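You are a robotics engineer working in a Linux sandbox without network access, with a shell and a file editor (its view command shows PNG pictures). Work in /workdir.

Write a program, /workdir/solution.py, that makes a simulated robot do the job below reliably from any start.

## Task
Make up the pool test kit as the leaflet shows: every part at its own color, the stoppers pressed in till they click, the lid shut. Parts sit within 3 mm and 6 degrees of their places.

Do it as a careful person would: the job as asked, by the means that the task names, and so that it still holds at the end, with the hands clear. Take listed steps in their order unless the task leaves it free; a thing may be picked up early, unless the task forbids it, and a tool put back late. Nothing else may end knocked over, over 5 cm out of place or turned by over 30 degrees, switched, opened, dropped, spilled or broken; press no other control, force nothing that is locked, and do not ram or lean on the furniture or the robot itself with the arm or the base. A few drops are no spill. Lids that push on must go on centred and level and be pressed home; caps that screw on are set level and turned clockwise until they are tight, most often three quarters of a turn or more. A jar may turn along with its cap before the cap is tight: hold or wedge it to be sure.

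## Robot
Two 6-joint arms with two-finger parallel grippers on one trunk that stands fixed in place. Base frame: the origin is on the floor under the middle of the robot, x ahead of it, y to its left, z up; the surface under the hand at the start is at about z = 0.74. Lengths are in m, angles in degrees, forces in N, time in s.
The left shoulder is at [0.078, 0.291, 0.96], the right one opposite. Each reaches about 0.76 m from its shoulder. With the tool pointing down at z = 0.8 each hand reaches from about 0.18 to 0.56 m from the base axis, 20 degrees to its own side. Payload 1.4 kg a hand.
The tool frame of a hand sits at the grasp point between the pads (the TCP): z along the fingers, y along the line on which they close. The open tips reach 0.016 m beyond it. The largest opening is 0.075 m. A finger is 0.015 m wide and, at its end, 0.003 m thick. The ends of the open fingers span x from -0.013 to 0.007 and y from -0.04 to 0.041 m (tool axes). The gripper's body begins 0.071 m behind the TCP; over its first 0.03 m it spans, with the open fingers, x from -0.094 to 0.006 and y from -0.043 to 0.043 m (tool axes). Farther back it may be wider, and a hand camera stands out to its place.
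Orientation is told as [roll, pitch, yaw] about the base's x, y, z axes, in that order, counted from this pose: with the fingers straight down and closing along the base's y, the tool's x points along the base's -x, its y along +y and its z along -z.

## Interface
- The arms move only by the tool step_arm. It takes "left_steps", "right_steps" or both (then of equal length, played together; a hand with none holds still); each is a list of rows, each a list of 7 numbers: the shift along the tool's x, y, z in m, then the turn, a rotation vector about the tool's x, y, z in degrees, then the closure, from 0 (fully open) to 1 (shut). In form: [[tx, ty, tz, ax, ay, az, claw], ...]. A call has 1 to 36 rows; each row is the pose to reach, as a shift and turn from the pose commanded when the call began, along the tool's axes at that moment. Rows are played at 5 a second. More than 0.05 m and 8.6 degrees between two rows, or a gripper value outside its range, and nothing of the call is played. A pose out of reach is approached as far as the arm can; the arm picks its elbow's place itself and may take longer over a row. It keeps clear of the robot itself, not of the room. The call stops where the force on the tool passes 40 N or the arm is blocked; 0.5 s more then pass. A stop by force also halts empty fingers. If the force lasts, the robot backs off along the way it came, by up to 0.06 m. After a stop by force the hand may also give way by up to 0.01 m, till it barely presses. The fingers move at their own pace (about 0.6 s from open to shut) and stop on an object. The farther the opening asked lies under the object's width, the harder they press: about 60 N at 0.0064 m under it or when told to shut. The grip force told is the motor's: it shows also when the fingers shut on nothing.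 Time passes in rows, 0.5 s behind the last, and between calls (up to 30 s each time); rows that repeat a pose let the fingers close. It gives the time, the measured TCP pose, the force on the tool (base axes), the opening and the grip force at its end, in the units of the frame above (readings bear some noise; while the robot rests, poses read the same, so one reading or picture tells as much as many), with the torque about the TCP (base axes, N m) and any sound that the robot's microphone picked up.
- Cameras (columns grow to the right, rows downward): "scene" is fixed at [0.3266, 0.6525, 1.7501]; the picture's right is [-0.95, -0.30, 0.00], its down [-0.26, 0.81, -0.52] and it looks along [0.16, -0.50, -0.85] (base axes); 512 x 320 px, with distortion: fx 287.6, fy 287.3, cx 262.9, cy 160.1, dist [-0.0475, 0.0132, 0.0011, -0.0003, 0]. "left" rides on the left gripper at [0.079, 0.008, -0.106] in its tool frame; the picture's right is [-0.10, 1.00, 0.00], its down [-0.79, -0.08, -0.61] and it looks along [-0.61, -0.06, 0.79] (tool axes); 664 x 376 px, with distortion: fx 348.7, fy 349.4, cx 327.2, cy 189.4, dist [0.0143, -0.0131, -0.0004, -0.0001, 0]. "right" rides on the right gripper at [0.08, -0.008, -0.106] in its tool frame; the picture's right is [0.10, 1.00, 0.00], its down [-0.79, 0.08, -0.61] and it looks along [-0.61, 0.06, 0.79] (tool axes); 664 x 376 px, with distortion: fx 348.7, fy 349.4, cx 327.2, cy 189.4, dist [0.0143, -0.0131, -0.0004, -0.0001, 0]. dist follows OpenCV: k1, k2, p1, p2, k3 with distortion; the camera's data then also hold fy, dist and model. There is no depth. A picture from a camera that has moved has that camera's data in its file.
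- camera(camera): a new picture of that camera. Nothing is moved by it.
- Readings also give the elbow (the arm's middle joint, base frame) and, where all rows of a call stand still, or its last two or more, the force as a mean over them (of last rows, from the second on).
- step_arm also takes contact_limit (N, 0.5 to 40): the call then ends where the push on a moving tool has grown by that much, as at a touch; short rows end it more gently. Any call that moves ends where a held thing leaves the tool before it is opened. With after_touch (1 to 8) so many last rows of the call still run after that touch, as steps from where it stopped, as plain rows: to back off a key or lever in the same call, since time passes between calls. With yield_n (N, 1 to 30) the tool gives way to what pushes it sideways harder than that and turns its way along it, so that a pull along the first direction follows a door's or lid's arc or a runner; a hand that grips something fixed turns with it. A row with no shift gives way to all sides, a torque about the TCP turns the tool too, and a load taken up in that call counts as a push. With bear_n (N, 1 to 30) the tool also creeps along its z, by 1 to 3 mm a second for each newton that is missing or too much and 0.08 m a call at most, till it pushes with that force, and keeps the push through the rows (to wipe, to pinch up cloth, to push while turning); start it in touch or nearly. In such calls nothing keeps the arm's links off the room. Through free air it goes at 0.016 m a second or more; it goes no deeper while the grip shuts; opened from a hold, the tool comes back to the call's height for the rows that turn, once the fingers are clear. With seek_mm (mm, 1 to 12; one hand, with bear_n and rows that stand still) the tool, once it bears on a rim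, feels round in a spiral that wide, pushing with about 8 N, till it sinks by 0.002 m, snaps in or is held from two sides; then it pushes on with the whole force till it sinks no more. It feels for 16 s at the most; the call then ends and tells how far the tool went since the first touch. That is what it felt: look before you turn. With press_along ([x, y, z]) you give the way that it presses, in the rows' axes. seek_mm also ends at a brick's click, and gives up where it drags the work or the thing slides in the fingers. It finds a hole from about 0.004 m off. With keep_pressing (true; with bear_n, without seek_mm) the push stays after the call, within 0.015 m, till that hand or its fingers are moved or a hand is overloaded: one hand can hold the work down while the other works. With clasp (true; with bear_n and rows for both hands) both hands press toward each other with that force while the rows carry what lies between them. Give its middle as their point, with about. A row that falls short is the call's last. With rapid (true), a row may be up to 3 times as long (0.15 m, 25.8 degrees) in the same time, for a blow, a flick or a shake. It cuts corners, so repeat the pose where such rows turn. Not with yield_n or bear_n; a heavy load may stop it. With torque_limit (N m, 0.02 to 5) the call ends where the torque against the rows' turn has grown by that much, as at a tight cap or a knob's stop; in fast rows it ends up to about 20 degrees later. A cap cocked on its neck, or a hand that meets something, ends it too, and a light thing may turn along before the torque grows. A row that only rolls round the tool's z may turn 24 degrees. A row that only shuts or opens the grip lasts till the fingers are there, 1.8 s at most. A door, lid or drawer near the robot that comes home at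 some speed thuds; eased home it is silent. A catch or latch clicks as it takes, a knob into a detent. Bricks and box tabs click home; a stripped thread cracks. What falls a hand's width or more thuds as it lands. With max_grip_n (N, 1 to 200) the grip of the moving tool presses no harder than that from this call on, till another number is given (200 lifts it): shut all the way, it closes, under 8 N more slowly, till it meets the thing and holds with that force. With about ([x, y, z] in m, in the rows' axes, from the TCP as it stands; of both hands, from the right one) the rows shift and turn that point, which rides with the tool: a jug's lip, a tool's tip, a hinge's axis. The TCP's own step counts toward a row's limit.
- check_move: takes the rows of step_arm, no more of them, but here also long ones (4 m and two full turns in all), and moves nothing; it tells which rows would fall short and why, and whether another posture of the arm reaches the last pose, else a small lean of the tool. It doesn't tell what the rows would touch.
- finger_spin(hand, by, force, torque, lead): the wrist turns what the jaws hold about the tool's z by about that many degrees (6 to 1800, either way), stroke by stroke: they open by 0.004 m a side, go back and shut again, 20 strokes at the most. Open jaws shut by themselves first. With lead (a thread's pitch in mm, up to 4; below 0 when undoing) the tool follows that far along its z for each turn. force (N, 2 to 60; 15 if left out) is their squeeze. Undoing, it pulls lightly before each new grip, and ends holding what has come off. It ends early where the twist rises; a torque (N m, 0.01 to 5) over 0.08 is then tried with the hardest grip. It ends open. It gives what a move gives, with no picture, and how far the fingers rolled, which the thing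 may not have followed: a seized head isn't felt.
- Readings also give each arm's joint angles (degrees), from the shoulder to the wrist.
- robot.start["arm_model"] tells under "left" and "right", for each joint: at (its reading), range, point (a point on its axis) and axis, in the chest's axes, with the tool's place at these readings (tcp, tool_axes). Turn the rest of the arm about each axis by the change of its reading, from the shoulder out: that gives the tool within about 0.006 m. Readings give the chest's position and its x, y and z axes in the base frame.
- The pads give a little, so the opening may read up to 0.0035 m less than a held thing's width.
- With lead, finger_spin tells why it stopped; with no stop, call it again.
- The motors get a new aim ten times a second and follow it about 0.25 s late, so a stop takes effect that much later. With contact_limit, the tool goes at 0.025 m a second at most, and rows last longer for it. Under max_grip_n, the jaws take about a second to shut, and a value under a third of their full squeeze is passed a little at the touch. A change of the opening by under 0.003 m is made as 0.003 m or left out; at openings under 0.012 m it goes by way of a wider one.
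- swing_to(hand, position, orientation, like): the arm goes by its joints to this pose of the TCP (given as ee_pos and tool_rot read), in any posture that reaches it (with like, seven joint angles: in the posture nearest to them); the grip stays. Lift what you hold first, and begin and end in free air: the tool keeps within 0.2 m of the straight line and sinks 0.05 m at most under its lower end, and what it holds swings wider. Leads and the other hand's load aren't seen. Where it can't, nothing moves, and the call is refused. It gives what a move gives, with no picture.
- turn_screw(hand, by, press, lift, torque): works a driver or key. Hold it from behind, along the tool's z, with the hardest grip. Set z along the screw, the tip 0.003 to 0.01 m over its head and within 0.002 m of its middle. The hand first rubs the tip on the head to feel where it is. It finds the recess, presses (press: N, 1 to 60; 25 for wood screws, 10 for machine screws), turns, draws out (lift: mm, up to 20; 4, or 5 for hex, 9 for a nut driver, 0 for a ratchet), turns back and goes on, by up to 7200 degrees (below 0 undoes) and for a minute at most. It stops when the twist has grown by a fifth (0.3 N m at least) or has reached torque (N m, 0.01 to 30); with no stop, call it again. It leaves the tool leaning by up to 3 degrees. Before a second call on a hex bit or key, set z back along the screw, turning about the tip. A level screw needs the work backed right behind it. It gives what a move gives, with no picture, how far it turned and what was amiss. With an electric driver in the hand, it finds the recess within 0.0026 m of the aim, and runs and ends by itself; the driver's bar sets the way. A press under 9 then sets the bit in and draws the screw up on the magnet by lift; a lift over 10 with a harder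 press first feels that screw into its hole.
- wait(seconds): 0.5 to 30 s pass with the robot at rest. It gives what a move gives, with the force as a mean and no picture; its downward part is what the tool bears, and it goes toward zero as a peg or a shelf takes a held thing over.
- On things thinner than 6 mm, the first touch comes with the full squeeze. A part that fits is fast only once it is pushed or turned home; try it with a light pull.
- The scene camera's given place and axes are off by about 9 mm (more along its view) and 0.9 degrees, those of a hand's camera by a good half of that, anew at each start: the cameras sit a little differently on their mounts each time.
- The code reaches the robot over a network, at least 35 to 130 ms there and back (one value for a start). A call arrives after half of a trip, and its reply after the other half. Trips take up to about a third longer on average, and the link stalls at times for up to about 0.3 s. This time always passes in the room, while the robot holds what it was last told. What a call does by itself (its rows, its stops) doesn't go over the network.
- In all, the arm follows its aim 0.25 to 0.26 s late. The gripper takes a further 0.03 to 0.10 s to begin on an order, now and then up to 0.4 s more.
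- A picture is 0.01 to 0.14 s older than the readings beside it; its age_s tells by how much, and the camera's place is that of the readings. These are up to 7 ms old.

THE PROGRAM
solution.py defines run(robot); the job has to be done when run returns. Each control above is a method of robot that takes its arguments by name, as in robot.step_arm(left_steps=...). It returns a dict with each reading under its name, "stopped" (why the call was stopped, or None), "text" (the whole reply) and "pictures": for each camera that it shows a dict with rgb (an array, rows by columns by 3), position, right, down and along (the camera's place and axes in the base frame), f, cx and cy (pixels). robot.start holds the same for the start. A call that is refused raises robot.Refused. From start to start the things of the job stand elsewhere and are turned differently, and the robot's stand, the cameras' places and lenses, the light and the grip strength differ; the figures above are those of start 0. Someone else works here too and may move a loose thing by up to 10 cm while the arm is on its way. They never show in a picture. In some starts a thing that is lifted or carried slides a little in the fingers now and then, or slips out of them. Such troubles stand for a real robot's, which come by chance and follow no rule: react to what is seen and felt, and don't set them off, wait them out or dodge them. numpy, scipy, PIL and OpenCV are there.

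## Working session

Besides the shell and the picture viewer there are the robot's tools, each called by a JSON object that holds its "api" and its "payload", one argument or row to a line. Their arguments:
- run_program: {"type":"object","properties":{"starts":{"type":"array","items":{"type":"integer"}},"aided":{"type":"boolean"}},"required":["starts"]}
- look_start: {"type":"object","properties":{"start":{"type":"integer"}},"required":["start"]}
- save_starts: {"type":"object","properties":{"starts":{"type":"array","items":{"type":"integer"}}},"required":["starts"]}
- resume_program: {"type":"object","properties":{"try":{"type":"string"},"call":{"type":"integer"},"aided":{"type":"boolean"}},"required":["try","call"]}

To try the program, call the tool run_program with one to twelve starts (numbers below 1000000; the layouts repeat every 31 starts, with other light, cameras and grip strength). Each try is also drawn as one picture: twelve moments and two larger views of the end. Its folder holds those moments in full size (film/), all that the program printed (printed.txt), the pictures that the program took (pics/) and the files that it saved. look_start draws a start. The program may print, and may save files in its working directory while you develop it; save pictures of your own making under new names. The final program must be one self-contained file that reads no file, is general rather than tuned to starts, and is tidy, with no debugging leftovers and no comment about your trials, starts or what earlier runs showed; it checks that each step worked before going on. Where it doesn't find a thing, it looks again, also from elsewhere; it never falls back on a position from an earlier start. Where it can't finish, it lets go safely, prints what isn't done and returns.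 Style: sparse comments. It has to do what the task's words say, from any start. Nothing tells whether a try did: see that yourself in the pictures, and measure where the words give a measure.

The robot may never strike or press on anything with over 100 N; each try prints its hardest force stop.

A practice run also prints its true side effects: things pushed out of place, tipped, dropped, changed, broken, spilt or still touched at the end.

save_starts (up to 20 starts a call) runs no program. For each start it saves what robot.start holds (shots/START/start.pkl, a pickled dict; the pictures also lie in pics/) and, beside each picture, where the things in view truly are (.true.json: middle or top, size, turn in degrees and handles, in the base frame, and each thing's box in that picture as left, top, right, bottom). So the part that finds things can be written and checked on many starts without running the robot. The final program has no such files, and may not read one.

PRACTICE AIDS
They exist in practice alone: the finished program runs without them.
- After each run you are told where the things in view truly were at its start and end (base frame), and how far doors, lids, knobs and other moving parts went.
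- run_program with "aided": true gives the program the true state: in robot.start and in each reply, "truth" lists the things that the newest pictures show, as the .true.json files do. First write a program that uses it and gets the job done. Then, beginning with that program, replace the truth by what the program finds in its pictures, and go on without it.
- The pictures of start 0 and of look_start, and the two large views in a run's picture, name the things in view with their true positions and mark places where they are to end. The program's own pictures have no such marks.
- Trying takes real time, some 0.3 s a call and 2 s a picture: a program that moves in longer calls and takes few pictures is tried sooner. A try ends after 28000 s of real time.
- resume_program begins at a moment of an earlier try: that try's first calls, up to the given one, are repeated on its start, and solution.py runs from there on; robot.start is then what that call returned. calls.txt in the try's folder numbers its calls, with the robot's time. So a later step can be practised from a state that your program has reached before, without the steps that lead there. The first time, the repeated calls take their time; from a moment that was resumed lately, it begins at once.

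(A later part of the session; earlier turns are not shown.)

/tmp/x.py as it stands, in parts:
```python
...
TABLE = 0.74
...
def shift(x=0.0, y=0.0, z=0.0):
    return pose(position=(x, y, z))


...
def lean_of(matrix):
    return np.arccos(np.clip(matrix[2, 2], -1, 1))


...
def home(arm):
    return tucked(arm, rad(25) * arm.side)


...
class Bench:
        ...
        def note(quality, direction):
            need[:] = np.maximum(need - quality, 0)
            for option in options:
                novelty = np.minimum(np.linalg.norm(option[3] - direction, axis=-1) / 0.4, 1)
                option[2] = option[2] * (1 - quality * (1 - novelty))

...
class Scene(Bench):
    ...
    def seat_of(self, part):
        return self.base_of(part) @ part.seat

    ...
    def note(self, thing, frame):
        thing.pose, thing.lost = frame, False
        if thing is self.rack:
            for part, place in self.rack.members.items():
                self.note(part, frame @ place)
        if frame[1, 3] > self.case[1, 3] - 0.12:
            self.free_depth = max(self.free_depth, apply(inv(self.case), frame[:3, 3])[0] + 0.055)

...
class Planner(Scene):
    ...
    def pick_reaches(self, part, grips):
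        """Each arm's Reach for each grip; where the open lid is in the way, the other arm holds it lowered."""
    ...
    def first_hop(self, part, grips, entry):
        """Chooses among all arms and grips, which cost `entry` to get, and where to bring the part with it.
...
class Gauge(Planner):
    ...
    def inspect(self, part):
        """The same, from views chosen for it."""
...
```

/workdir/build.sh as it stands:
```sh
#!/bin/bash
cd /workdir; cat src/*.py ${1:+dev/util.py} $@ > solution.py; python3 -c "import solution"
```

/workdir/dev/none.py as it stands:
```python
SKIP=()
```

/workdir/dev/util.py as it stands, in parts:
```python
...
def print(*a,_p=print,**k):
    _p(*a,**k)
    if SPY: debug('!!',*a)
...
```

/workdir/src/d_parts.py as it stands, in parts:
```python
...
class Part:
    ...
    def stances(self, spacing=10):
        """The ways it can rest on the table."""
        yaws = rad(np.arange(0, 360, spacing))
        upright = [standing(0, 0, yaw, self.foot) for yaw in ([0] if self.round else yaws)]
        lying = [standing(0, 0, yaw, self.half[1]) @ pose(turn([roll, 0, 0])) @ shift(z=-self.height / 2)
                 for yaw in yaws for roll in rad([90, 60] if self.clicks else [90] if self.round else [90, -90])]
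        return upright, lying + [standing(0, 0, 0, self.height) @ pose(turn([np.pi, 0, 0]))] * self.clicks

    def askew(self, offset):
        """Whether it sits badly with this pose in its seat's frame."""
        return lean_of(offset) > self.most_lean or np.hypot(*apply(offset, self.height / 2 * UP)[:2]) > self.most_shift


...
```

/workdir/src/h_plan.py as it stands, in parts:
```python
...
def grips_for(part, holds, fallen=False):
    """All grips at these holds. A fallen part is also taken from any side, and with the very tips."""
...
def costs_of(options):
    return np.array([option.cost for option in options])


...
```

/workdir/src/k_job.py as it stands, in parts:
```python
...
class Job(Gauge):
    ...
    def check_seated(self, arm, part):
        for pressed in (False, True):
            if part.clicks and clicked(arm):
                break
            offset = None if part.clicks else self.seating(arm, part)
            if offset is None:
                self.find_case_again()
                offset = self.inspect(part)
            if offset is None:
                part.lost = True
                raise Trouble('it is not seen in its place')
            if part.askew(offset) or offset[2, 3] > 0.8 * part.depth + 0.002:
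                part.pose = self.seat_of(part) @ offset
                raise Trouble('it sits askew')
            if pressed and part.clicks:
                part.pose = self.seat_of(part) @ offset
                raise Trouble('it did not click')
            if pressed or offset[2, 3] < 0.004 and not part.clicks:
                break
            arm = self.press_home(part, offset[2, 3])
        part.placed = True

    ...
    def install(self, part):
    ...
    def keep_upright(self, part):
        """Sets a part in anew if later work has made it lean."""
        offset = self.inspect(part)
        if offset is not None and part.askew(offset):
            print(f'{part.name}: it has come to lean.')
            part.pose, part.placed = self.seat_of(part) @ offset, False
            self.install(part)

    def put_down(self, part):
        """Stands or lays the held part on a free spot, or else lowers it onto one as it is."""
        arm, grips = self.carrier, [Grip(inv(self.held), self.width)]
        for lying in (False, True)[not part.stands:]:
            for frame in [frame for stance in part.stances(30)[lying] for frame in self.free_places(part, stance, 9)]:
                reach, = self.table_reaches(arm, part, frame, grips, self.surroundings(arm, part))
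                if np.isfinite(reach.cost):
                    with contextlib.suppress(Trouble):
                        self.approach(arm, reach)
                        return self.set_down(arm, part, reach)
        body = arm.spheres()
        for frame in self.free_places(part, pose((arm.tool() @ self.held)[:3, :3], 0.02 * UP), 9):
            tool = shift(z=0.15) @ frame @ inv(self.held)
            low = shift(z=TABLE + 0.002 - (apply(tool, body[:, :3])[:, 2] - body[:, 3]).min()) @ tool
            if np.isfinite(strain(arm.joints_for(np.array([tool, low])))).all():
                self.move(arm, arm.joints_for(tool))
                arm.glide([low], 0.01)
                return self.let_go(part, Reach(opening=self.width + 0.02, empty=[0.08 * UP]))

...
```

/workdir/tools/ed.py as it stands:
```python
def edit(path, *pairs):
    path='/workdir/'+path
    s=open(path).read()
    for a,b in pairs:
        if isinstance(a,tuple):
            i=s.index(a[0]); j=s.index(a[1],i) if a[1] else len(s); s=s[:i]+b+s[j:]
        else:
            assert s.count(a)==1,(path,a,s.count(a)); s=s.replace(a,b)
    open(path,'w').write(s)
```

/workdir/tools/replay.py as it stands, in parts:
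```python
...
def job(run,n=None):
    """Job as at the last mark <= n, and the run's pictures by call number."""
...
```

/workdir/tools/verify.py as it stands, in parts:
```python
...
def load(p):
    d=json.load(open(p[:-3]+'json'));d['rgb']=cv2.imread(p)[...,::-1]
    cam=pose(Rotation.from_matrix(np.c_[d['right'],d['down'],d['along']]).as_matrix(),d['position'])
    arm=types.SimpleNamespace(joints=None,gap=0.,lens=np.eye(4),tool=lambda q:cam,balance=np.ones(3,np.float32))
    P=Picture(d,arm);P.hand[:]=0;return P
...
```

```bash
cd /workdir/tools && cat > e.py <<'E'
from ed import edit
edit('src/k_job.py',
(('        offset = self.inspect(part)\n        if offset is not None and part.askew(offset):','    def put_down('),'''        for _ in range(2):
            offset = self.inspect(part)
            if offset is None or not part.askew(offset):
                return
        print(f'{part.name}: it has come to lean.')
        part.pose, part.placed = self.seat_of(part) @ offset, False
        self.install(part)

'''),
('"""Sets a part in anew if later work has made it lean."""','"""Sets a part in anew if two looks agree that later work has made it lean."""'),
)
E
python3 e.py; cd ..; ./build.sh dev/none.py; cd tools; cat > q10.py <<'E'
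from replay import *
import time
S.debug=lambda*a:None
j,pics,L=job('065_start74',222);b=j.parts['brown'];b.lost=True
for a in j.arms: a.joints=home(a)
st=b.stances(30)[1]
for x,y in((.662,-.293),(.72,-.35),(.55,-.33)):
  out=[]
  for s in st[:12]:
    j.note(b,shift(x,y,TABLE)@s);g=grips_for(b,b.holds,fallen=True);t=time.time()
    o=j.pick_reaches(b,g)
    try:
        c,r,seat=j.first_hop(b,g,costs_of(o));out.append('%d:%.0f%s'%(np.degrees(np.arctan2(s[1,2],s[0,2])),o[c].cost+g[c%len(g)].cost,'S' if seat else 'r'))
    except Trouble: out.append('%d:NONE(%d)'%(np.degrees(np.arctan2(s[1,2],s[0,2])),np.isfinite(costs_of(o)).sum()))
  print(x,y,*out)
E
timeout 550 python3 q10.py; cat ../src/h_plan.py
```

```text
0.662 -0.293 -90:NONE(0) -60:14r -30:7r 0:6r 29:6r 60:9r 90:NONE(0) 120:13S 149:10S 180:7S -149:8S -120:7S
0.72 -0.35 -90:NONE(0) -60:NONE(0) -30:7r 0:6r 29:10r 60:NONE(0) 90:NONE(0) 120:20S 149:8S 180:7S -149:8S -120:NONE(0)
0.55 -0.33 -90:7S -60:5r -30:4r 0:4r 29:5r 60:5r 90:4r 120:8S 149:10r 180:6r -149:8S -120:5S
# ---------------------------------------------------------------- choosing grips

PAD = np.array([-0.002, 0.0, 0.008])
TILTS, ODD_TILTS = np.arange(-50, 71, 5), np.r_[-180:-50:10, 80:180:10]
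CARRY = THINGS_TOP + 0.005


class Grip:
    """A way to hold a part: the tool's pose in the part's frame."""

    def __init__(self, tool, width, cost=0.0):
        self.tool, self.width, self.cost = tool, width, cost


def grips_for(part, holds, fallen=False):
    """All grips at these holds. A fallen part is also taken from any side, and with the very tips."""
    grips = []
    for (yaw, point, width, cost), tilt in itertools.product(holds, np.r_[TILTS, ODD_TILTS] if fallen else TILTS):
        tool = pose(tool_axes(rad(yaw), rad(tilt)), point) @ shift(*-PAD)
        spheres = hand_spheres(width + 0.012)
        cost += min(max(0, 15 - tilt) / 15 + max(0, tilt - part.easy_tilt) / 20, 4.5)
        if clearance(apply(tool, spheres[:, :3]), spheres[:, 3], part.solids(np.eye(4))) < 0.002 * (width > 0) - 0.001:
            continue
        if -55 < tilt < 75 or part.round or abs(yaw) == 90:
            grips.append(Grip(tool, width, cost))
        down = np.sign(tilt) * np.array([np.cos(rad(yaw)), np.sin(rad(yaw)), 0])
        beyond = (apply(tool, spheres[:, :3]) @ down + spheres[:, 3]).max() - part.half[1] + 0.0015
        across = abs(abs(tilt) - 90) <= 50 if part.round else abs(abs(tilt) - 90) <= 30 and abs(yaw) == 90
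        if fallen and across and 0 < beyond < 0.015:
            grips.append(Grip(shift(*-beyond * down) @ tool, width, cost + 1))
    return grips


def laden_ways(tools, bottom, depth):
    """Ways to leave with the part, as costs and world shifts: straight up, or also back or ahead."""
    rise = max(TABLE + CARRY - bottom, depth + 0.025, 0.04)
    free = max(depth + 0.01, 0.35 * rise)
    ways = [(0.0, [(0, 0), (0, 0.25 * rise), (0, 0.6 * rise), (0, rise)]),
            (0.5, [(0, 0), (0, free), (0.015, 0.6 * free + 0.4 * rise), (0.04, rise)])]
    if not depth:
        ways += [(1.5, [(0, 0), (0.03, 0.007), (0.07, 0.012), (0.1, rise)])]
    back = np.cross(UP, tools[:, :3, 1])
    ways += [(cost + 0.3, [(-b, u) for b, u in way]) for cost, way in ways[1:]]
    return [(cost, np.stack([b * back + u * UP for b, u in way], 1)) for cost, way in ways]


def empty_ways(tools):
    """Ways for the open hand to leave, ending where its camera sees the part well."""
    out, back = -tools[:, :3, 2], np.cross(UP, tools[:, :3, 1])
    spheres = hand_spheres(0.04)
    lowest = (apply(tools, spheres[:, :3])[..., 2] - spheres[:, 3]).min(1) + 0.085 * out[:, 2]
    rise = np.maximum(TABLE + CARRY - lowest, 0)[:, None]
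    end = 0.085 * out + rise * (UP + 0.5 * back)
    return [(0.0, np.stack([0 * out, 0.025 * out, 0.055 * out, end], 1)),
            (0.5, np.stack([0 * out, 0 * out + 0.025 * UP, end * (0.3 + 0.6 * UP), end], 1))]


class Reach:
    """An arm's way to a grip: the tool's pose, the fingers' opening, and the shifts that lead away from it."""

    def __init__(self, cost=np.inf, tool=None, opening=0.0, empty=None, laden=None):
        self.cost, self.tool, self.opening, self.empty, self.laden = cost, tool, opening, empty, laden
        self.drop, self.lid_lowered = 0.0, False


def cheapest(arm, tools, ways, gaps, solids, wanted):
    """For each tool pose the cost, the shifts and the opening of its best way out."""
    costs, chosen, openings = np.full(len(tools), np.inf), np.zeros((len(tools), 4, 3)), np.zeros(len(tools))
    for extra, shifts in ways:
        joints = arm.joints_for(pose(position=shifts) @ tools[:, None])
        effort = extra + 0.2 * strain(joints).max(1)
        for gap, penalty in gaps:
            keep = np.flatnonzero(effort + penalty < costs)
            if len(keep):
                room = room_for(arm, joints[keep], gap, solids).min(1)
                tightness = np.where(room > 0.0005, 4 * np.maximum(0, 1 - room / wanted) ** 2, np.inf)
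                cost = effort[keep] + penalty + tightness
                better = keep[cost < costs[keep]]
                costs[keep] = np.minimum(cost, costs[keep])
                chosen[better], openings[better] = shifts[better], gap
    return costs, chosen, openings


def reaches(arm, part, frame, grips, solids, socket=(), depth=0.0, taking=True, skew=(0, 0, 0)):
    """The best Reach for each grip on the part at `frame`, where it is sunk `depth` deep in the `socket` solids.

    With a skew, a turn in the part's axes, the hand comes at an angle and the shutting fingers turn the part.
    """
    spins = np.array([standing(0, 0, a, 0) for a in (np.arange(0, 2 * np.pi, rad(10)) if part.round else [0])])
    owner = np.repeat(np.arange(len(grips)), len(spins))
    in_part = np.array([grip.tool for grip in grips])[owner]
    tools = frame @ np.tile(spins, (len(grips), 1, 1)) @ in_part
    tools[:, :3, :3] = turn(frame[:3, :3] @ rad(skew)) @ tools[:, :3, :3]
    widths = np.array([grip.width for grip in grips])[owner]
    joints = arm.joints_for(tools)
    costs = 0.6 * strain(joints) + 0.3 * abs(joints[:, 5])
    for failed in arm.shunned:
        apart = (tools - failed)[:, :3]
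        costs += 1.5 * (np.linalg.norm(apart[..., 3], axis=1) < 0.05) * (np.square(apart[..., :3]).sum((1, 2)) < 0.36)
    usable = np.flatnonzero(np.isfinite(costs) & (abs(tools[:, 2, 1]) < 0.3) & (tools[:, 2, 2] < -0.2))
    best, body = [Reach() for _ in grips], part.spheres()
    around = [*solids, *socket, table_solid()]
    wanted, askew = 0.012 if taking else 0.006, any(skew)
    for width in set(widths[usable]):
        mine = usable[widths[usable] == width]
        mine = mine[room_for(arm, joints[mine], width + 0.006, around) > 0.0005]
        if not len(mine):
            continue
        gaps = [(width + 0.024, 0), (width + 0.012, 1)] if taking else [(width + 0.01, 0), (width + 0.006, 0.5)]
        if askew:
            gaps = [(0.074, 0), (width + 0.026, 0.3), (width + 0.016, 0.6)]
        coming, empty, openings = cheapest(arm, tools[mine], empty_ways(tools[mine]), gaps,
                                           around + part.solids(frame) * askew, wanted)
        centres = apply(tools[mine] @ inv(in_part[mine]), body[:, :3])[:, None]
        ways = [(np.where(clearance(centres + shifts[:, int(not askew):, None], body[:, 3], solids).min(1) > 0.001,
                          cost, np.inf), shifts)
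                for cost, shifts in laden_ways(tools[mine], (centres[..., 2] - body[:, 3]).min(), depth)]
        going, laden, _ = cheapest(arm, tools[mine], ways, [(width, 0)], around, wanted)
        for k, cost, *rest in zip(mine, costs[mine] + coming + going, openings, empty, laden):
            if cost < best[owner[k]].cost:
                best[owner[k]] = Reach(cost, tools[k], *rest)
    return best


def costs_of(options):
    return np.array([option.cost for option in options])


def better_of(first, second, extra, **marks):
    """Grip by grip the cheaper Reach, where those of `second` cost `extra` more and carry the marks."""
    for reach in second:
        vars(reach).update(marks, cost=reach.cost + extra)
    return [min(pair, key=lambda reach: reach.cost) for pair in zip(first, second)]


def tab_tool(case, angle, tilt):
    """The tool's pose for pinching the lid's tab across its width, so that the tab can swivel in the fingers."""
    return pose(tool_axes(yaw_of(case), tilt), apply(lid_frame(case, angle), TAB_PINCH)) @ shift(z=-0.01)


def lid_path(arm, case, angles, solids):
    """Tool poses that lead the lid through as many of these angles as the arm can, and their cost."""
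    tilts, totals, tools = rad(np.arange(10, 71, 5)), [], []
    for angle in angles:
        tools.append(tab_tool(case, angle, tilts))
        away = [shift(z=z) @ tools[-1] if totals else tools[-1] @ shift(z=-z) for z in (0, 0.03, 0.07)]
        joints = arm.joints_for(np.array(away[:2] if angle > rad(25) and totals else away))
        room = room_for(arm, np.nan_to_num(joints), 0.066, solids + lid_solids(case, angle)[:-1])
        cost = np.where(room > 0.001, strain(joints) + np.maximum(0, 1 - room / 0.012), np.inf).max(0)
        cost = cost + abs(tilts - rad(45))
        if totals:
            before = np.pad(totals[-1], 1, constant_values=np.inf)
            cost = cost + np.min([before[:-2] + 0.3, before[1:-1], before[2:] + 0.3], 0)
        if not np.isfinite(cost.min()):
            break
        totals.append(cost)
    path, near = [], np.ones(len(tilts), bool)
    for total, choices in reversed(list(zip(totals, tools))):
        k = np.where(near, total, np.inf).argmin()
        path.insert(0, choices[k])
        near = abs(np.arange(len(tilts)) - k) <= 1
    return path, totals[-1].min() / len(totals) if totals else np.inf
```

```bash
cd /workdir/tools && cp ../src/h_plan.py /tmp/h_plan.bak && cat > e.py <<'E'
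from ed import edit
edit('src/h_plan.py',
('''    usable = np.flatnonzero(np.isfinite(costs) & (abs(tools[:, 2, 1]) < 0.3) & (tools[:, 2, 2] < -0.2))
''','''    roll, rolls = abs(tools[:, 2, 1]), taking and part.round and lean_of(frame) > 1
    costs += 3 * (roll > 0.3)
    usable = np.flatnonzero(np.isfinite(costs) & (roll < (0.7 if rolls else 0.3)) & (tools[:, 2, 2] < -0.2))
'''))
E
python3 e.py; cd ..; ./build.sh dev/none.py; cd tools; sed -i 's/for s in st\[:12\]/for s in [st[k] for k in (0,1,5,6,7,11)]/; s/,(.55,-.33))/,)/' q10.py; timeout 550 python3 q10.py
```

```text
0.662 -0.293 -90:NONE(0) -60:14r 60:9r 90:NONE(0) 120:13S -120:7S
0.72 -0.35 -90:NONE(0) -60:26r 60:NONE(0) 90:NONE(0) 120:15S -120:20S
```

```bash
cd /workdir && cp /tmp/h_plan.bak src/h_plan.py && ./build.sh dev/none.py
```

```text
(no output)
```

{"api": "run_program", "payload": {
  "starts": [85,86,87,88,89,90,91,92,93,94,95,96],
  "aided": true
}}

```text
start 85: the program ran to its end; ended at 1039 s after 616 calls; force stops 0; side effects: none; picture: runs/067_start85/film.png
truly, at the start (base frame, m): green reagent bottle middle [0.532, 0.349, 0.782], turned -112.0 degrees; red reagent bottle middle [0.393, 0.338, 0.782], turned -87.0 degrees; purple reagent bottle middle [0.352, 0.428, 0.782], turned -167.0 degrees; yellow reagent bottle middle [0.475, 0.384, 0.782], turned 2.0 degrees; black reagent bottle middle [0.275, 0.329, 0.782], turned 121.0 degrees; blue reagent bottle middle [0.282, 0.428, 0.782], turned 171.0 degrees; pink reagent bottle middle [0.484, 0.496, 0.782], turned 127.0 degrees; orange reagent bottle middle [0.302, 0.157, 0.782], turned 92.0 degrees; large brown reagent bottle middle [0.381, -0.133, 0.788], turned 67.0 degrees; large white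 reagent bottle middle [0.634, -0.051, 0.788], turned 59.0 degrees; twin comparator block middle [0.29, 0.05, 0.78], turned 77.0 degrees; red color slide middle [0.536, -0.232, 0.79], turned -121.0 degrees; yellow color slide middle [0.562, -0.189, 0.79], turned -121.0 degrees; sample tube middle [0.367, -0.202, 0.778], turned 76.0 degrees; stirrer middle [0.512, -0.276, 0.792], turned -121.0 degrees; red stopper middle [0.38, -0.284, 0.751], turned 97.0 degrees
truly, at the end (base frame, m): green reagent bottle middle [0.445, 0.144, 0.786], turned -147.0 degrees; red reagent bottle middle [0.496, 0.191, 0.786], turned -144.0 degrees; purple reagent bottle middle [0.445, 0.053, 0.786], turned 137.0 degrees; yellow reagent bottle middle [0.498, 0.053, 0.786], turned -44.0 degrees; black reagent bottle middle [0.497, 0.099, 0.786], turned 25.0 degrees; blue reagent bottle middle [0.445, 0.098, 0.786], turned 65.0 degrees; pink reagent bottle middle [0.444, 0.191, 0.786], turned 42.0 degrees; orange reagent bottle middle [0.497, 0.146, 0.786], turned 116.0 degrees; large brown reagent bottle middle [0.496, 0.007, 0.792], turned 62.0 degrees; large white reagent bottle middle [0.497, -0.042, 0.792], turned 93.0 degrees; twin comparator block middle [0.39, 0.073, 0.784], turned -89.0 degrees; red color slide middle [0.391, 0.088, 0.796], turned -89.0 degrees; yellow color slide middle [0.391, 0.059, 0.796], turned -90.0 degrees; sample tube middle [0.445, 0.008, 0.782], turned 99.0 degrees; stirrer middle [0.444, -0.044, 0.79], turned -91.0 degrees; red stopper middle [0.39, 0.113, 0.827], turned 160.0 degrees
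truly, parts that move: test kit lid turns from 0 (shut) to 110 (open) degrees: 110 at the start, 110 to 110 on the way, 110 at the end
The kit is made up and its lid is shut.

start 86: the program ran to its end; ended at 1213 s after 710 calls; force stops 0; side effects: none; picture: runs/067_start86/film.png
truly, at the start (base frame, m): green reagent bottle middle [0.256, 0.468, 0.782], turned 163.0 degrees; red reagent bottle middle [0.304, 0.363, 0.782], turned 97.0 degrees; purple reagent bottle middle [0.4, 0.44, 0.782], turned -144.0 degrees; yellow reagent bottle middle [0.49, 0.418, 0.782], turned 161.0 degrees; black reagent bottle middle [0.572, 0.453, 0.782], turned -46.0 degrees; blue reagent bottle middle [0.31, 0.469, 0.782], turned 60.0 degrees; pink reagent bottle middle [0.43, 0.319, 0.782], turned -113.0 degrees; orange reagent bottle middle [0.507, 0.34, 0.782], turned -52.0 degrees; large brown reagent bottle middle [0.473, -0.155, 0.788], turned -129.0 degrees; large white reagent bottle middle [0.602, -0.118, 0.788], turned 61.0 degrees; twin comparator block middle [0.241, -0.04, 0.78], turned -97.0 degrees; red color slide middle [0.369, -0.231, 0.79], turned -87.0 degrees; yellow color slide middle [0.367, -0.181, 0.79], turned -87.0 degrees; sample tube middle [0.268, -0.219, 0.778], turned 113.0 degrees; stirrer middle [0.373, -0.281, 0.792], turned -87.0 degrees; red stopper middle [0.246, -0.275, 0.751], turned 126.0 degrees
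truly, at the end (base frame, m): green reagent bottle middle [0.393, 0.147, 0.786], turned 63.0 degrees; red reagent bottle middle [0.444, 0.193, 0.786], turned -12.0 degrees; purple reagent bottle middle [0.393, 0.054, 0.786], turned 155.0 degrees; yellow reagent bottle middle [0.445, 0.055, 0.786], turned 110.0 degrees; black reagent bottle middle [0.445, 0.101, 0.786], turned -96.0 degrees; blue reagent bottle middle [0.391, 0.101, 0.786], turned -30.0 degrees; pink reagent bottle middle [0.393, 0.193, 0.786], turned -164.0 degrees; orange reagent bottle middle [0.445, 0.148, 0.786], turned -92.0 degrees; large brown reagent bottle middle [0.441, 0.009, 0.792], turned -89.0 degrees; large white reagent bottle middle [0.443, -0.04, 0.792], turned 30.0 degrees; twin comparator block middle [0.338, 0.076, 0.784], turned -90.0 degrees; red color slide middle [0.337, 0.091, 0.796], turned -90.0 degrees; yellow color slide middle [0.337, 0.061, 0.796], turned -90.0 degrees; sample tube middle [0.391, 0.01, 0.782], turned 153.0 degrees; stirrer middle [0.39, -0.041, 0.79], turned -52.0 degrees; red stopper middle [0.338, 0.116, 0.827], turned 136.0 degrees
teal stopper: it was not between the fingers.
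red stopper: it was not where it had been.
The kit is made up and its lid is shut.

start 87: the program ran to its end; ended at 1213 s after 703 calls; force stops 0; side effects: none; picture: runs/067_start87/film.png
truly, at the start (base frame, m): green reagent bottle middle [0.477, 0.42, 0.782], turned 2.0 degrees; red reagent bottle middle [0.314, 0.396, 0.782], turned 80.0 degrees; purple reagent bottle middle [0.377, 0.315, 0.782], turned 163.0 degrees; yellow reagent bottle middle [0.32, 0.511, 0.782], turned -170.0 degrees; black reagent bottle middle [0.397, 0.461, 0.782], turned 139.0 degrees; blue reagent bottle middle [0.549, 0.455, 0.782], turned 148.0 degrees; pink reagent bottle middle [0.46, 0.35, 0.782], turned 157.0 degrees; orange reagent bottle middle [0.536, 0.519, 0.782], turned -7.0 degrees; large brown reagent bottle middle [0.674, 0.019, 0.788], turned 47.0 degrees; large white reagent bottle middle [0.496, -0.336, 0.788], turned -62.0 degrees; twin comparator block middle [0.362, -0.188, 0.78], turned -100.0 degrees; red color slide middle [0.449, -0.172, 0.79], turned -72.0 degrees; yellow color slide middle [0.434, -0.124, 0.79], turned -72.0 degrees; sample tube middle [0.653, -0.111, 0.778], turned -175.0 degrees; stirrer middle [0.466, -0.219, 0.792], turned -72.0 degrees; red stopper middle [0.287, -0.171, 0.751], turned -120.0 degrees
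truly, at the end (base frame, m): green reagent bottle middle [0.393, 0.197, 0.786], turned -39.0 degrees; red reagent bottle middle [0.445, 0.244, 0.786], turned 0.0 degrees; purple reagent bottle middle [0.392, 0.106, 0.786], turned 133.0 degrees; yellow reagent bottle middle [0.445, 0.104, 0.786], turned 119.0 degrees; black reagent bottle middle [0.445, 0.151, 0.786], turned 79.0 degrees; blue reagent bottle middle [0.392, 0.15, 0.786], turned 97.0 degrees; pink reagent bottle middle [0.393, 0.242, 0.786], turned 96.0 degrees; orange reagent bottle middle [0.445, 0.197, 0.786], turned -57.0 degrees; large brown reagent bottle middle [0.442, 0.06, 0.792], turned -5.0 degrees; large white reagent bottle middle [0.44, 0.008, 0.792], turned -26.0 degrees; twin comparator block middle [0.338, 0.125, 0.784], turned -90.0 degrees; red color slide middle [0.338, 0.139, 0.796], turned -90.0 degrees; yellow color slide middle [0.338, 0.11, 0.796], turned -90.0 degrees; sample tube middle [0.391, 0.06, 0.782], turned -173.0 degrees; stirrer middle [0.39, 0.008, 0.79], turned -41.0 degrees; red stopper middle [0.338, 0.165, 0.827], turned -113.0 degrees
brown: it was not where it had been.
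red stopper: it was not between the fingers.
The kit is made up and its lid is shut.

start 88: the program ran to its end; ended at 1511 s after 807 calls; force stops 0; side effects: none; picture: runs/067_start88/film.png
truly, at the start (base frame, m): green reagent bottle middle [0.489, 0.326, 0.782], turned 65.0 degrees; red reagent bottle middle [0.305, -0.138, 0.782], turned 132.0 degrees; purple reagent bottle middle [0.532, 0.111, 0.782], turned 143.0 degrees; yellow reagent bottle middle [0.384, 0.184, 0.782], turned -101.0 degrees; black reagent bottle middle [0.449, 0.168, 0.782], turned 12.0 degrees; blue reagent bottle middle [0.575, 0.183, 0.782], turned -124.0 degrees; pink reagent bottle middle [0.508, 0.248, 0.782], turned 169.0 degrees; orange reagent bottle middle [0.508, 0.178, 0.782], turned 2.0 degrees; large brown reagent bottle middle [0.625, -0.132, 0.788], turned 13.0 degrees; large white reagent bottle middle [0.321, -0.521, 0.788], turned 9.0 degrees; twin comparator block middle [0.691, -0.373, 0.78], turned 97.0 degrees; red color slide middle [0.595, -0.369, 0.79], turned -120.0 degrees; yellow color slide middle [0.62, -0.325, 0.79], turned -120.0 degrees; sample tube middle [0.344, -0.29, 0.778], turned 152.0 degrees; stirrer middle [0.572, -0.413, 0.792], turned -120.0 degrees; red stopper middle [0.41, -0.28, 0.751], turned 71.0 degrees
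truly, at the end (base frame, m): green reagent bottle middle [0.438, -0.005, 0.786], turned 27.0 degrees; red reagent bottle middle [0.491, 0.042, 0.786], turned 142.0 degrees; purple reagent bottle middle [0.44, -0.096, 0.786], turned 153.0 degrees; yellow reagent bottle middle [0.491, -0.095, 0.786], turned -130.0 degrees; black reagent bottle middle [0.49, -0.051, 0.786], turned -8.0 degrees; blue reagent bottle middle [0.439, -0.05, 0.786], turned -153.0 degrees; pink reagent bottle middle [0.439, 0.043, 0.786], turned 119.0 degrees; orange reagent bottle middle [0.491, -0.004, 0.786], turned -29.0 degrees; large brown reagent bottle middle [0.488, -0.143, 0.792], turned -25.0 degrees; large white reagent bottle middle [0.489, -0.192, 0.792], turned 106.0 degrees; twin comparator block middle [0.384, -0.075, 0.784], turned -90.0 degrees; red color slide middle [0.384, -0.061, 0.796], turned -90.0 degrees; yellow color slide middle [0.384, -0.09, 0.796], turned -90.0 degrees; sample tube middle [0.437, -0.142, 0.782], turned -174.0 degrees; stirrer middle [0.438, -0.191, 0.79], turned -92.0 degrees; red stopper middle [0.384, -0.035, 0.827], turned 132.0 degrees
yellow stopper: it was not between the fingers.
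The kit is made up and its lid is shut.

start 89: the program ran to its end; ended at 1090 s after 655 calls; force stops 0; side effects: none; picture: runs/067_start89/film.png
truly, at the start (base frame, m): green reagent bottle middle [0.49, 0.341, 0.782], turned -119.0 degrees; red reagent bottle middle [0.342, 0.239, 0.782], turned 87.0 degrees; purple reagent bottle middle [0.375, 0.302, 0.782], turned -114.0 degrees; yellow reagent bottle middle [0.472, 0.234, 0.782], turned 157.0 degrees; black reagent bottle middle [0.433, 0.35, 0.782], turned -155.0 degrees; blue reagent bottle middle [0.235, -0.054, 0.782], turned 151.0 degrees; pink reagent bottle middle [0.26, 0.43, 0.782], turned -4.0 degrees; orange reagent bottle middle [0.236, 0.016, 0.782], turned 10.0 degrees; large brown reagent bottle middle [0.249, -0.185, 0.788], turned 8.0 degrees; large white reagent bottle middle [0.456, -0.451, 0.788], turned -16.0 degrees; twin comparator block middle [0.34, -0.331, 0.78], turned 19.0 degrees; red color slide middle [0.499, -0.225, 0.79], turned -116.0 degrees; yellow color slide middle [0.521, -0.18, 0.79], turned -116.0 degrees; sample tube middle [0.632, -0.236, 0.778], turned 99.0 degrees; stirrer middle [0.479, -0.271, 0.792], turned -116.0 degrees; red stopper middle [0.238, -0.263, 0.751], turned -145.0 degrees
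truly, at the end (base frame, m): green reagent bottle middle [0.393, 0.097, 0.786], turned -159.0 degrees; purple reagent bottle middle [0.392, 0.004, 0.786], turned -156.0 degrees; yellow reagent bottle middle [0.445, 0.005, 0.786], turned 126.0 degrees; black reagent bottle middle [0.445, 0.051, 0.786], turned 154.0 degrees; blue reagent bottle middle [0.393, 0.05, 0.786], turned -151.0 degrees; pink reagent bottle middle [0.394, 0.142, 0.786], turned -145.0 degrees; orange reagent bottle middle [0.445, 0.096, 0.786], turned 69.0 degrees; large brown reagent bottle middle [0.442, -0.04, 0.792], turned 17.0 degrees; large white reagent bottle middle [0.443, -0.092, 0.792], turned 53.0 degrees; twin comparator block middle [0.338, 0.026, 0.784], turned -90.0 degrees; red color slide middle [0.338, 0.041, 0.796], turned -90.0 degrees; yellow color slide middle [0.339, 0.011, 0.796], turned -90.0 degrees; sample tube middle [0.391, -0.04, 0.782], turned 118.0 degrees; stirrer middle [0.391, -0.09, 0.79], turned -91.0 degrees; red stopper middle [0.338, 0.066, 0.827], turned -166.0 degrees; yellow stopper middle [0.338, -0.014, 0.827], turned -119.0 degrees
stirrer: it sits askew.
The kit is made up and its lid is shut.

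start 90: the program ran to its end; ended at 1253 s after 713 calls; force stops 0; side effects: none; picture: runs/067_start90/film.png
truly, at the start (base frame, m): green reagent bottle middle [0.58, 0.397, 0.782], turned 56.0 degrees; red reagent bottle middle [0.5, 0.462, 0.782], turned 160.0 degrees; purple reagent bottle middle [0.495, 0.385, 0.782], turned -175.0 degrees; yellow reagent bottle middle [0.571, 0.211, 0.782], turned 151.0 degrees; black reagent bottle middle [0.514, 0.297, 0.782], turned 98.0 degrees; blue reagent bottle middle [0.251, 0.104, 0.782], turned -29.0 degrees; pink reagent bottle middle [0.434, 0.534, 0.782], turned -120.0 degrees; orange reagent bottle middle [0.254, 0.356, 0.782], turned 162.0 degrees; large brown reagent bottle middle [0.447, -0.29, 0.788], turned -61.0 degrees; large white reagent bottle middle [0.238, -0.193, 0.788], turned -80.0 degrees; twin comparator block middle [0.358, -0.087, 0.78], turned 128.0 degrees; red color slide middle [0.483, -0.137, 0.79], turned -91.0 degrees; yellow color slide middle [0.484, -0.087, 0.79], turned -91.0 degrees; sample tube middle [0.594, -0.015, 0.778], turned -78.0 degrees; stirrer middle [0.484, -0.187, 0.792], turned -91.0 degrees; red stopper middle [0.275, -0.129, 0.751], turned -67.0 degrees
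truly, at the end (base frame, m): green reagent bottle middle [0.393, 0.197, 0.786], turned 26.0 degrees; red reagent bottle middle [0.445, 0.244, 0.786], turned 70.0 degrees; purple reagent bottle middle [0.393, 0.105, 0.786], turned 136.0 degrees; yellow reagent bottle middle [0.445, 0.105, 0.786], turned 171.0 degrees; black reagent bottle middle [0.444, 0.151, 0.786], turned 88.0 degrees; blue reagent bottle middle [0.393, 0.152, 0.786], turned -31.0 degrees; pink reagent bottle middle [0.392, 0.244, 0.786], turned 140.0 degrees; orange reagent bottle middle [0.444, 0.197, 0.786], turned 66.0 degrees; large brown reagent bottle middle [0.442, 0.059, 0.792], turned -1.0 degrees; large white reagent bottle middle [0.442, 0.009, 0.792], turned -120.0 degrees; twin comparator block middle [0.338, 0.126, 0.784], turned -90.0 degrees; red color slide middle [0.338, 0.14, 0.796], turned -90.0 degrees; yellow color slide middle [0.337, 0.111, 0.796], turned -90.0 degrees; sample tube middle [0.39, 0.058, 0.782], turned -76.0 degrees; stirrer middle [0.39, 0.009, 0.79], turned -58.0 degrees; red stopper middle [0.338, 0.166, 0.827], turned -87.0 degrees
The kit is made up and its lid is shut.

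start 91: the program ran to its end; ended at 1403 s after 787 calls; force stops 0; side effects: none; picture: runs/067_start91/film.png
truly, at the start (base frame, m): green reagent bottle middle [0.33, 0.304, 0.782], turned -7.0 degrees; red reagent bottle middle [0.351, 0.259, 0.782], turned -96.0 degrees; purple reagent bottle middle [0.449, 0.358, 0.782], turned 97.0 degrees; yellow reagent bottle middle [0.447, 0.295, 0.782], turned 63.0 degrees; black reagent bottle middle [0.36, 0.208, 0.782], turned -63.0 degrees; blue reagent bottle middle [0.581, 0.463, 0.782], turned -168.0 degrees; pink reagent bottle middle [0.582, 0.36, 0.782], turned -104.0 degrees; orange reagent bottle middle [0.682, 0.189, 0.782], turned 152.0 degrees; large brown reagent bottle middle [0.715, -0.093, 0.788], turned 107.0 degrees; large white reagent bottle middle [0.389, -0.435, 0.788], turned -100.0 degrees; twin comparator block middle [0.365, -0.036, 0.78], turned 99.0 degrees; red color slide middle [0.496, -0.273, 0.79], turned -108.0 degrees; yellow color slide middle [0.511, -0.225, 0.79], turned -108.0 degrees; sample tube middle [0.665, -0.264, 0.778], turned 11.0 degrees; red stopper middle [0.371, -0.246, 0.751], turned -40.0 degrees; yellow stopper middle [0.411, -0.156, 0.751], turned -140.0 degrees
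truly, at the end (base frame, m): green reagent bottle middle [0.492, 0.097, 0.786], turned -58.0 degrees; red reagent bottle middle [0.543, 0.142, 0.786], turned -97.0 degrees; purple reagent bottle middle [0.492, 0.006, 0.786], turned 56.0 degrees; yellow reagent bottle middle [0.544, 0.005, 0.786], turned 22.0 degrees; black reagent bottle middle [0.544, 0.051, 0.786], turned -15.0 degrees; blue reagent bottle middle [0.492, 0.052, 0.786], turned 141.0 degrees; pink reagent bottle middle [0.492, 0.143, 0.786], turned -175.0 degrees; orange reagent bottle middle [0.544, 0.096, 0.786], turned 150.0 degrees; large brown reagent bottle middle [0.541, -0.041, 0.792], turned 162.0 degrees; large white reagent bottle middle [0.541, -0.091, 0.792], turned -42.0 degrees; twin comparator block middle [0.437, 0.026, 0.784], turned -90.0 degrees; red color slide middle [0.436, 0.04, 0.796], turned -90.0 degrees; sample tube middle [0.49, -0.04, 0.782], turned 11.0 degrees; stirrer middle [0.489, -0.091, 0.79], turned -80.0 degrees; red stopper middle [0.437, 0.066, 0.827], turned 10.0 degrees; sand shield middle [0.47, -0.52, 0.754], turned -90.0 degrees
truly, parts that move: test kit lid turns from 0 (shut) to 110 (open) degrees: 110 at the start, 23.7 to 110 on the way, 110 at the end
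brown: it did not go in.
The kit is made up and its lid is shut.

start 92: the program ran to its end; ended at 1379 s after 723 calls; force stops 0; side effects: none; picture: runs/067_start92/film.png
truly, at the start (base frame, m): green reagent bottle middle [0.414, 0.259, 0.782], turned 64.0 degrees; red reagent bottle middle [0.431, 0.395, 0.782], turned 24.0 degrees; purple reagent bottle middle [0.293, 0.47, 0.782], turned 118.0 degrees; yellow reagent bottle middle [0.315, 0.072, 0.782], turned -139.0 degrees; black reagent bottle middle [0.602, 0.232, 0.782], turned -4.0 degrees; blue reagent bottle middle [0.608, 0.37, 0.782], turned -113.0 degrees; pink reagent bottle middle [0.31, 0.243, 0.782], turned 174.0 degrees; orange reagent bottle middle [0.432, 0.325, 0.782], turned -153.0 degrees; large brown reagent bottle middle [0.309, -0.081, 0.788], turned 143.0 degrees; large white reagent bottle middle [0.574, -0.311, 0.788], turned -71.0 degrees; twin comparator block middle [0.672, -0.074, 0.78], turned 8.0 degrees; red color slide middle [0.484, -0.184, 0.79], turned -104.0 degrees; yellow color slide middle [0.496, -0.135, 0.79], turned -104.0 degrees; sample tube middle [0.389, -0.2, 0.778], turned 128.0 degrees; stirrer middle [0.473, -0.233, 0.792], turned -104.0 degrees; red stopper middle [0.301, -0.238, 0.751], turned 120.0 degrees
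truly, at the end (base frame, m): green reagent bottle middle [0.439, 0.147, 0.786], turned 44.0 degrees; red reagent bottle middle [0.491, 0.193, 0.786], turned -48.0 degrees; purple reagent bottle middle [0.438, 0.055, 0.786], turned 48.0 degrees; yellow reagent bottle middle [0.491, 0.054, 0.786], turned -129.0 degrees; black reagent bottle middle [0.491, 0.1, 0.786], turned 26.0 degrees; blue reagent bottle middle [0.439, 0.1, 0.786], turned -153.0 degrees; pink reagent bottle middle [0.437, 0.194, 0.786], turned 115.0 degrees; orange reagent bottle middle [0.491, 0.147, 0.786], turned -174.0 degrees; large brown reagent bottle middle [0.486, 0.009, 0.792], turned 143.0 degrees; large white reagent bottle middle [0.488, -0.04, 0.792], turned -21.0 degrees; twin comparator block middle [0.383, 0.076, 0.784], turned -90.0 degrees; red color slide middle [0.383, 0.091, 0.796], turned -90.0 degrees; yellow color slide middle [0.383, 0.061, 0.796], turned -90.0 degrees; sample tube middle [0.437, 0.01, 0.782], turned 149.0 degrees; stirrer middle [0.435, -0.041, 0.79], turned -82.0 degrees; red stopper middle [0.384, 0.116, 0.827], turned 161.0 degrees
block: it was not where it had been.
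The kit is made up and its lid is shut.

start 93: the program ran to its end; ended at 1026 s after 621 calls; force stops 0; side effects: none; picture: runs/067_start93/film.png
truly, at the start (base frame, m): green reagent bottle middle [0.336, 0.347, 0.782], turned 141.0 degrees; red reagent bottle middle [0.437, 0.454, 0.782], turned -66.0 degrees; purple reagent bottle middle [0.326, 0.143, 0.782], turned 30.0 degrees; yellow reagent bottle middle [0.492, 0.375, 0.782], turned 167.0 degrees; black reagent bottle middle [0.593, 0.447, 0.782], turned -20.0 degrees; blue reagent bottle middle [0.448, 0.316, 0.782], turned 129.0 degrees; pink reagent bottle middle [0.429, 0.523, 0.782], turned 13.0 degrees; orange reagent bottle middle [0.607, 0.551, 0.782], turned -2.0 degrees; large brown reagent bottle middle [0.438, -0.341, 0.788], turned 107.0 degrees; large white reagent bottle middle [0.675, -0.304, 0.788], turned -121.0 degrees; twin comparator block middle [0.691, -0.116, 0.78], turned -106.0 degrees; red color slide middle [0.505, -0.119, 0.79], turned -114.0 degrees; yellow color slide middle [0.526, -0.074, 0.79], turned -114.0 degrees; sample tube middle [0.343, -0.269, 0.778], turned 119.0 degrees; stirrer middle [0.486, -0.166, 0.792], turned -114.0 degrees; red stopper middle [0.389, -0.051, 0.751], turned 92.0 degrees
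truly, at the end (base frame, m): green reagent bottle middle [0.493, 0.198, 0.786], turned 90.0 degrees; purple reagent bottle middle [0.493, 0.105, 0.786], turned 29.0 degrees; yellow reagent bottle middle [0.545, 0.105, 0.786], turned 136.0 degrees; black reagent bottle middle [0.545, 0.152, 0.786], turned -71.0 degrees; blue reagent bottle middle [0.493, 0.151, 0.786], turned 98.0 degrees; pink reagent bottle middle [0.493, 0.243, 0.786], turned -78.0 degrees; orange reagent bottle middle [0.545, 0.198, 0.786], turned -33.0 degrees; large brown reagent bottle middle [0.54, 0.058, 0.792], turned 118.0 degrees; large white reagent bottle middle [0.542, 0.009, 0.792], turned -72.0 degrees; twin comparator block middle [0.438, 0.126, 0.784], turned -90.0 degrees; red color slide middle [0.438, 0.14, 0.796], turned -90.0 degrees; yellow color slide middle [0.438, 0.111, 0.796], turned -90.0 degrees; sample tube middle [0.491, 0.059, 0.782], turned 151.0 degrees; stirrer middle [0.491, 0.01, 0.79], turned -91.0 degrees; red stopper middle [0.438, 0.166, 0.827], turned 100.0 degrees; yellow stopper middle [0.438, 0.086, 0.827], turned 103.0 degrees
The kit is made up and its lid is shut.

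start 94: the program ran to its end; ended at 1037 s after 612 calls; force stops 0; side effects: none; picture: runs/067_start94/film.png
truly, at the start (base frame, m): green reagent bottle middle [0.351, 0.207, 0.782], turned 4.0 degrees; red reagent bottle middle [0.316, 0.131, 0.782], turned -160.0 degrees; purple reagent bottle middle [0.304, -0.241, 0.782], turned 86.0 degrees; yellow reagent bottle middle [0.27, 0.199, 0.782], turned -19.0 degrees; black reagent bottle middle [0.575, 0.287, 0.782], turned -152.0 degrees; blue reagent bottle middle [0.312, 0.323, 0.782], turned 87.0 degrees; pink reagent bottle middle [0.548, 0.16, 0.782], turned 88.0 degrees; orange reagent bottle middle [0.398, 0.153, 0.782], turned -54.0 degrees; large brown reagent bottle middle [0.27, -0.377, 0.788], turned 132.0 degrees; large white reagent bottle middle [0.364, -0.257, 0.788], turned 100.0 degrees; twin comparator block middle [0.633, -0.363, 0.78], turned -76.0 degrees; red color slide middle [0.553, -0.4, 0.79], turned -99.0 degrees; yellow color slide middle [0.561, -0.351, 0.79], turned -99.0 degrees; sample tube middle [0.447, -0.362, 0.778], turned -26.0 degrees; stirrer middle [0.547, -0.45, 0.792], turned -99.0 degrees; red stopper middle [0.354, -0.347, 0.751], turned -166.0 degrees
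truly, at the end (base frame, m): green reagent bottle middle [0.443, -0.004, 0.786], turned -15.0 degrees; red reagent bottle middle [0.495, 0.043, 0.786], turned -169.0 degrees; purple reagent bottle middle [0.442, -0.095, 0.786], turned 96.0 degrees; yellow reagent bottle middle [0.494, -0.093, 0.786], turned -58.0 degrees; black reagent bottle middle [0.495, -0.049, 0.786], turned 177.0 degrees; blue reagent bottle middle [0.443, -0.05, 0.786], turned 11.0 degrees; pink reagent bottle middle [0.443, 0.042, 0.786], turned 47.0 degrees; orange reagent bottle middle [0.495, -0.003, 0.786], turned -64.0 degrees; large brown reagent bottle middle [0.492, -0.139, 0.792], turned -118.0 degrees; large white reagent bottle middle [0.491, -0.191, 0.792], turned -150.0 degrees; twin comparator block middle [0.388, -0.074, 0.784], turned -90.0 degrees; red color slide middle [0.387, -0.06, 0.796], turned -90.0 degrees; yellow color slide middle [0.388, -0.089, 0.796], turned -90.0 degrees; sample tube middle [0.442, -0.139, 0.782], turned 14.0 degrees; stirrer middle [0.441, -0.191, 0.79], turned -68.0 degrees; red stopper middle [0.388, -0.034, 0.827], turned -86.0 degrees
The kit is made up and its lid is shut.

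start 95: the program ran to its end; ended at 1112 s after 654 calls; force stops 0; side effects: none; picture: runs/067_start95/film.png
truly, at the start (base frame, m): green reagent bottle middle [0.469, 0.387, 0.782], turned 90.0 degrees; red reagent bottle middle [0.315, 0.079, 0.782], turned -32.0 degrees; purple reagent bottle middle [0.51, 0.266, 0.782], turned 38.0 degrees; yellow reagent bottle middle [0.312, 0.33, 0.782], turned 14.0 degrees; black reagent bottle middle [0.277, 0.241, 0.782], turned 136.0 degrees; blue reagent bottle middle [0.43, 0.297, 0.782], turned 158.0 degrees; pink reagent bottle middle [0.42, 0.433, 0.782], turned 64.0 degrees; orange reagent bottle middle [0.345, 0.49, 0.782], turned -31.0 degrees; large brown reagent bottle middle [0.574, -0.364, 0.788], turned 78.0 degrees; large white reagent bottle middle [0.54, -0.261, 0.788], turned 29.0 degrees; twin comparator block middle [0.425, -0.22, 0.78], turned 78.0 degrees; red color slide middle [0.609, -0.093, 0.79], turned -110.0 degrees; yellow color slide middle [0.625, -0.046, 0.79], turned -110.0 degrees; sample tube middle [0.344, -0.281, 0.778], turned -63.0 degrees; red stopper middle [0.407, -0.327, 0.751], turned 132.0 degrees; yellow stopper middle [0.334, -0.205, 0.751], turned -149.0 degrees
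truly, at the end (base frame, m): green reagent bottle middle [0.443, 0.146, 0.786], turned 72.0 degrees; purple reagent bottle middle [0.443, 0.055, 0.786], turned 40.0 degrees; yellow reagent bottle middle [0.494, 0.055, 0.786], turned -44.0 degrees; black reagent bottle middle [0.496, 0.1, 0.786], turned 168.0 degrees; blue reagent bottle middle [0.443, 0.101, 0.786], turned 131.0 degrees; orange reagent bottle middle [0.495, 0.148, 0.786], turned -90.0 degrees; large brown reagent bottle middle [0.492, 0.008, 0.792], turned 159.0 degrees; large white reagent bottle middle [0.492, -0.042, 0.792], turned 60.0 degrees; twin comparator block middle [0.388, 0.076, 0.784], turned -90.0 degrees; red color slide middle [0.388, 0.09, 0.796], turned -90.0 degrees; yellow color slide middle [0.388, 0.062, 0.796], turned -90.0 degrees; sample tube middle [0.44, 0.009, 0.782], turned -33.0 degrees; stirrer middle [0.441, -0.04, 0.79], turned -93.0 degrees; red stopper middle [0.388, 0.116, 0.827], turned -166.0 degrees; yellow stopper middle [0.388, 0.036, 0.827], turned -97.0 degrees; teal stopper middle [0.44, 0.009, 0.823], turned -65.0 degrees
The kit is made up and its lid is shut.

start 96: the program ran to its end; ended at 1235 s after 666 calls; force stops 0; side effects: none; picture: runs/067_start96/film.png
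truly, at the start (base frame, m): green reagent bottle middle [0.256, 0.367, 0.782], turned -45.0 degrees; red reagent bottle middle [0.453, 0.33, 0.782], turned -100.0 degrees; purple reagent bottle middle [0.187, -0.06, 0.782], turned 56.0 degrees; yellow reagent bottle middle [0.557, 0.08, 0.782], turned -54.0 degrees; black reagent bottle middle [0.381, 0.314, 0.782], turned 24.0 degrees; pink reagent bottle middle [0.411, 0.231, 0.782], turned 59.0 degrees; orange reagent bottle middle [0.206, 0.056, 0.782], turned 1.0 degrees; large brown reagent bottle middle [0.569, -0.369, 0.788], turned -126.0 degrees; large white reagent bottle middle [0.484, -0.182, 0.788], turned -164.0 degrees; twin comparator block middle [0.194, -0.269, 0.78], turned -82.0 degrees; red color slide middle [0.346, -0.246, 0.79], turned -75.0 degrees; yellow color slide middle [0.333, -0.197, 0.79], turned -75.0 degrees; sample tube middle [0.552, -0.107, 0.778], turned 101.0 degrees; stirrer middle [0.36, -0.294, 0.792], turned -75.0 degrees; red stopper middle [0.251, -0.206, 0.751], turned -42.0 degrees; yellow stopper middle [0.214, -0.116, 0.751], turned 161.0 degrees
truly, at the end (base frame, m): green reagent bottle middle [0.343, 0.096, 0.786], turned -162.0 degrees; red reagent bottle middle [0.394, 0.142, 0.786], turned 162.0 degrees; purple reagent bottle middle [0.343, 0.004, 0.786], turned 118.0 degrees; yellow reagent bottle middle [0.395, 0.003, 0.786], turned -41.0 degrees; black reagent bottle middle [0.394, 0.05, 0.786], turned -24.0 degrees; blue reagent bottle middle [0.342, 0.051, 0.786], turned -159.0 degrees; pink reagent bottle middle [0.341, 0.141, 0.786], turned 10.0 degrees; orange reagent bottle middle [0.393, 0.098, 0.786], turned -146.0 degrees; large brown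 reagent bottle middle [0.392, -0.042, 0.792], turned -63.0 degrees; large white reagent bottle middle [0.392, -0.091, 0.792], turned 158.0 degrees; twin comparator block middle [0.288, 0.024, 0.784], turned -90.0 degrees; red color slide middle [0.288, 0.039, 0.796], turned -89.0 degrees; yellow color slide middle [0.288, 0.01, 0.796], turned -90.0 degrees; sample tube middle [0.341, -0.041, 0.782], turned 125.0 degrees; stirrer middle [0.34, -0.093, 0.79], turned -41.0 degrees; red stopper middle [0.288, 0.064, 0.827], turned -28.0 degrees
truly, parts that move: test kit lid turns from 0 (shut) to 110 (open) degrees: 110 at the start, 110 to 110 on the way, 110 at the end
The kit is made up and its lid is shut.
```

```bash
cd /workdir && python3 - <<'E'
import pickle,glob,json,re,collections
kit=re.compile('reagent|stopper|slide|block|tube|stirrer|test kit')
seen=collections.defaultdict(dict)
for r in sorted(glob.glob('runs/06[2-7]_*/log.pkl')):
    s=int(r.split('start')[1].split('/')[0])%31
    L=pickle.load(open(r,'rb'))
    for n,t in L['truth'].items():
        if not kit.search(n): seen[s][n]=(t.get('centre') or t.get('top'),t.get('size'))
for s in sorted(seen):
    print(s,'; '.join(f"{n} {c[0]:.2f},{c[1]:.2f} {z and [round(v*1000) for v in z]}" for n,(c,z) in seen[s].items() if c))
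E
```

```text
2 slotted lateral 0.31,-0.60 [109, 26, 26]; sand shield 0.42,-0.47 [56, 56, 28]; lock ring 0.54,-0.48 [58, 58, 16]
3 sand shield 0.32,-0.52 [56, 56, 28]; leaflet 0.71,0.22 [420, 193, 265]; lock ring 0.44,-0.53 [58, 58, 16]; hub cover 0.47,-0.67 [119, 119, 18]; slotted lateral 0.26,-0.65 [109, 26, 26]
7 sand shield 0.37,-0.57 [56, 56, 28]; leaflet 0.73,0.22 [420, 193, 265]
12 leaflet 0.74,0.20 [420, 193, 265]; sand shield 0.42,-0.57 [56, 56, 28]; slotted lateral 0.31,-0.70 [109, 26, 26]; lock ring 0.54,-0.58 [58, 58, 16]; hub cover 0.57,-0.71 [119, 119, 18]
16 sand shield 0.42,-0.57 [56, 56, 28]
19 leaflet 0.84,0.30 [420, 193, 265]
20 sand shield 0.37,-0.47 [56, 56, 28]; leaflet 0.72,0.26 [420, 193, 265]
22 sand shield 0.37,-0.57 [56, 56, 28]; slotted lateral 0.31,-0.70 [109, 26, 26]; leaflet 0.72,0.09 [420, 193, 265]
23 slotted lateral 0.31,-0.60 [109, 26, 26]; sand shield 0.42,-0.47 [56, 56, 28]; lock ring 0.54,-0.48 [58, 58, 16]; leaflet 0.76,0.24 [420, 193, 265]
29 sand shield 0.47,-0.52 [56, 56, 28]; leaflet 0.84,0.21 [420, 193, 265]; slotted lateral 0.36,-0.65 [109, 26, 26]
```

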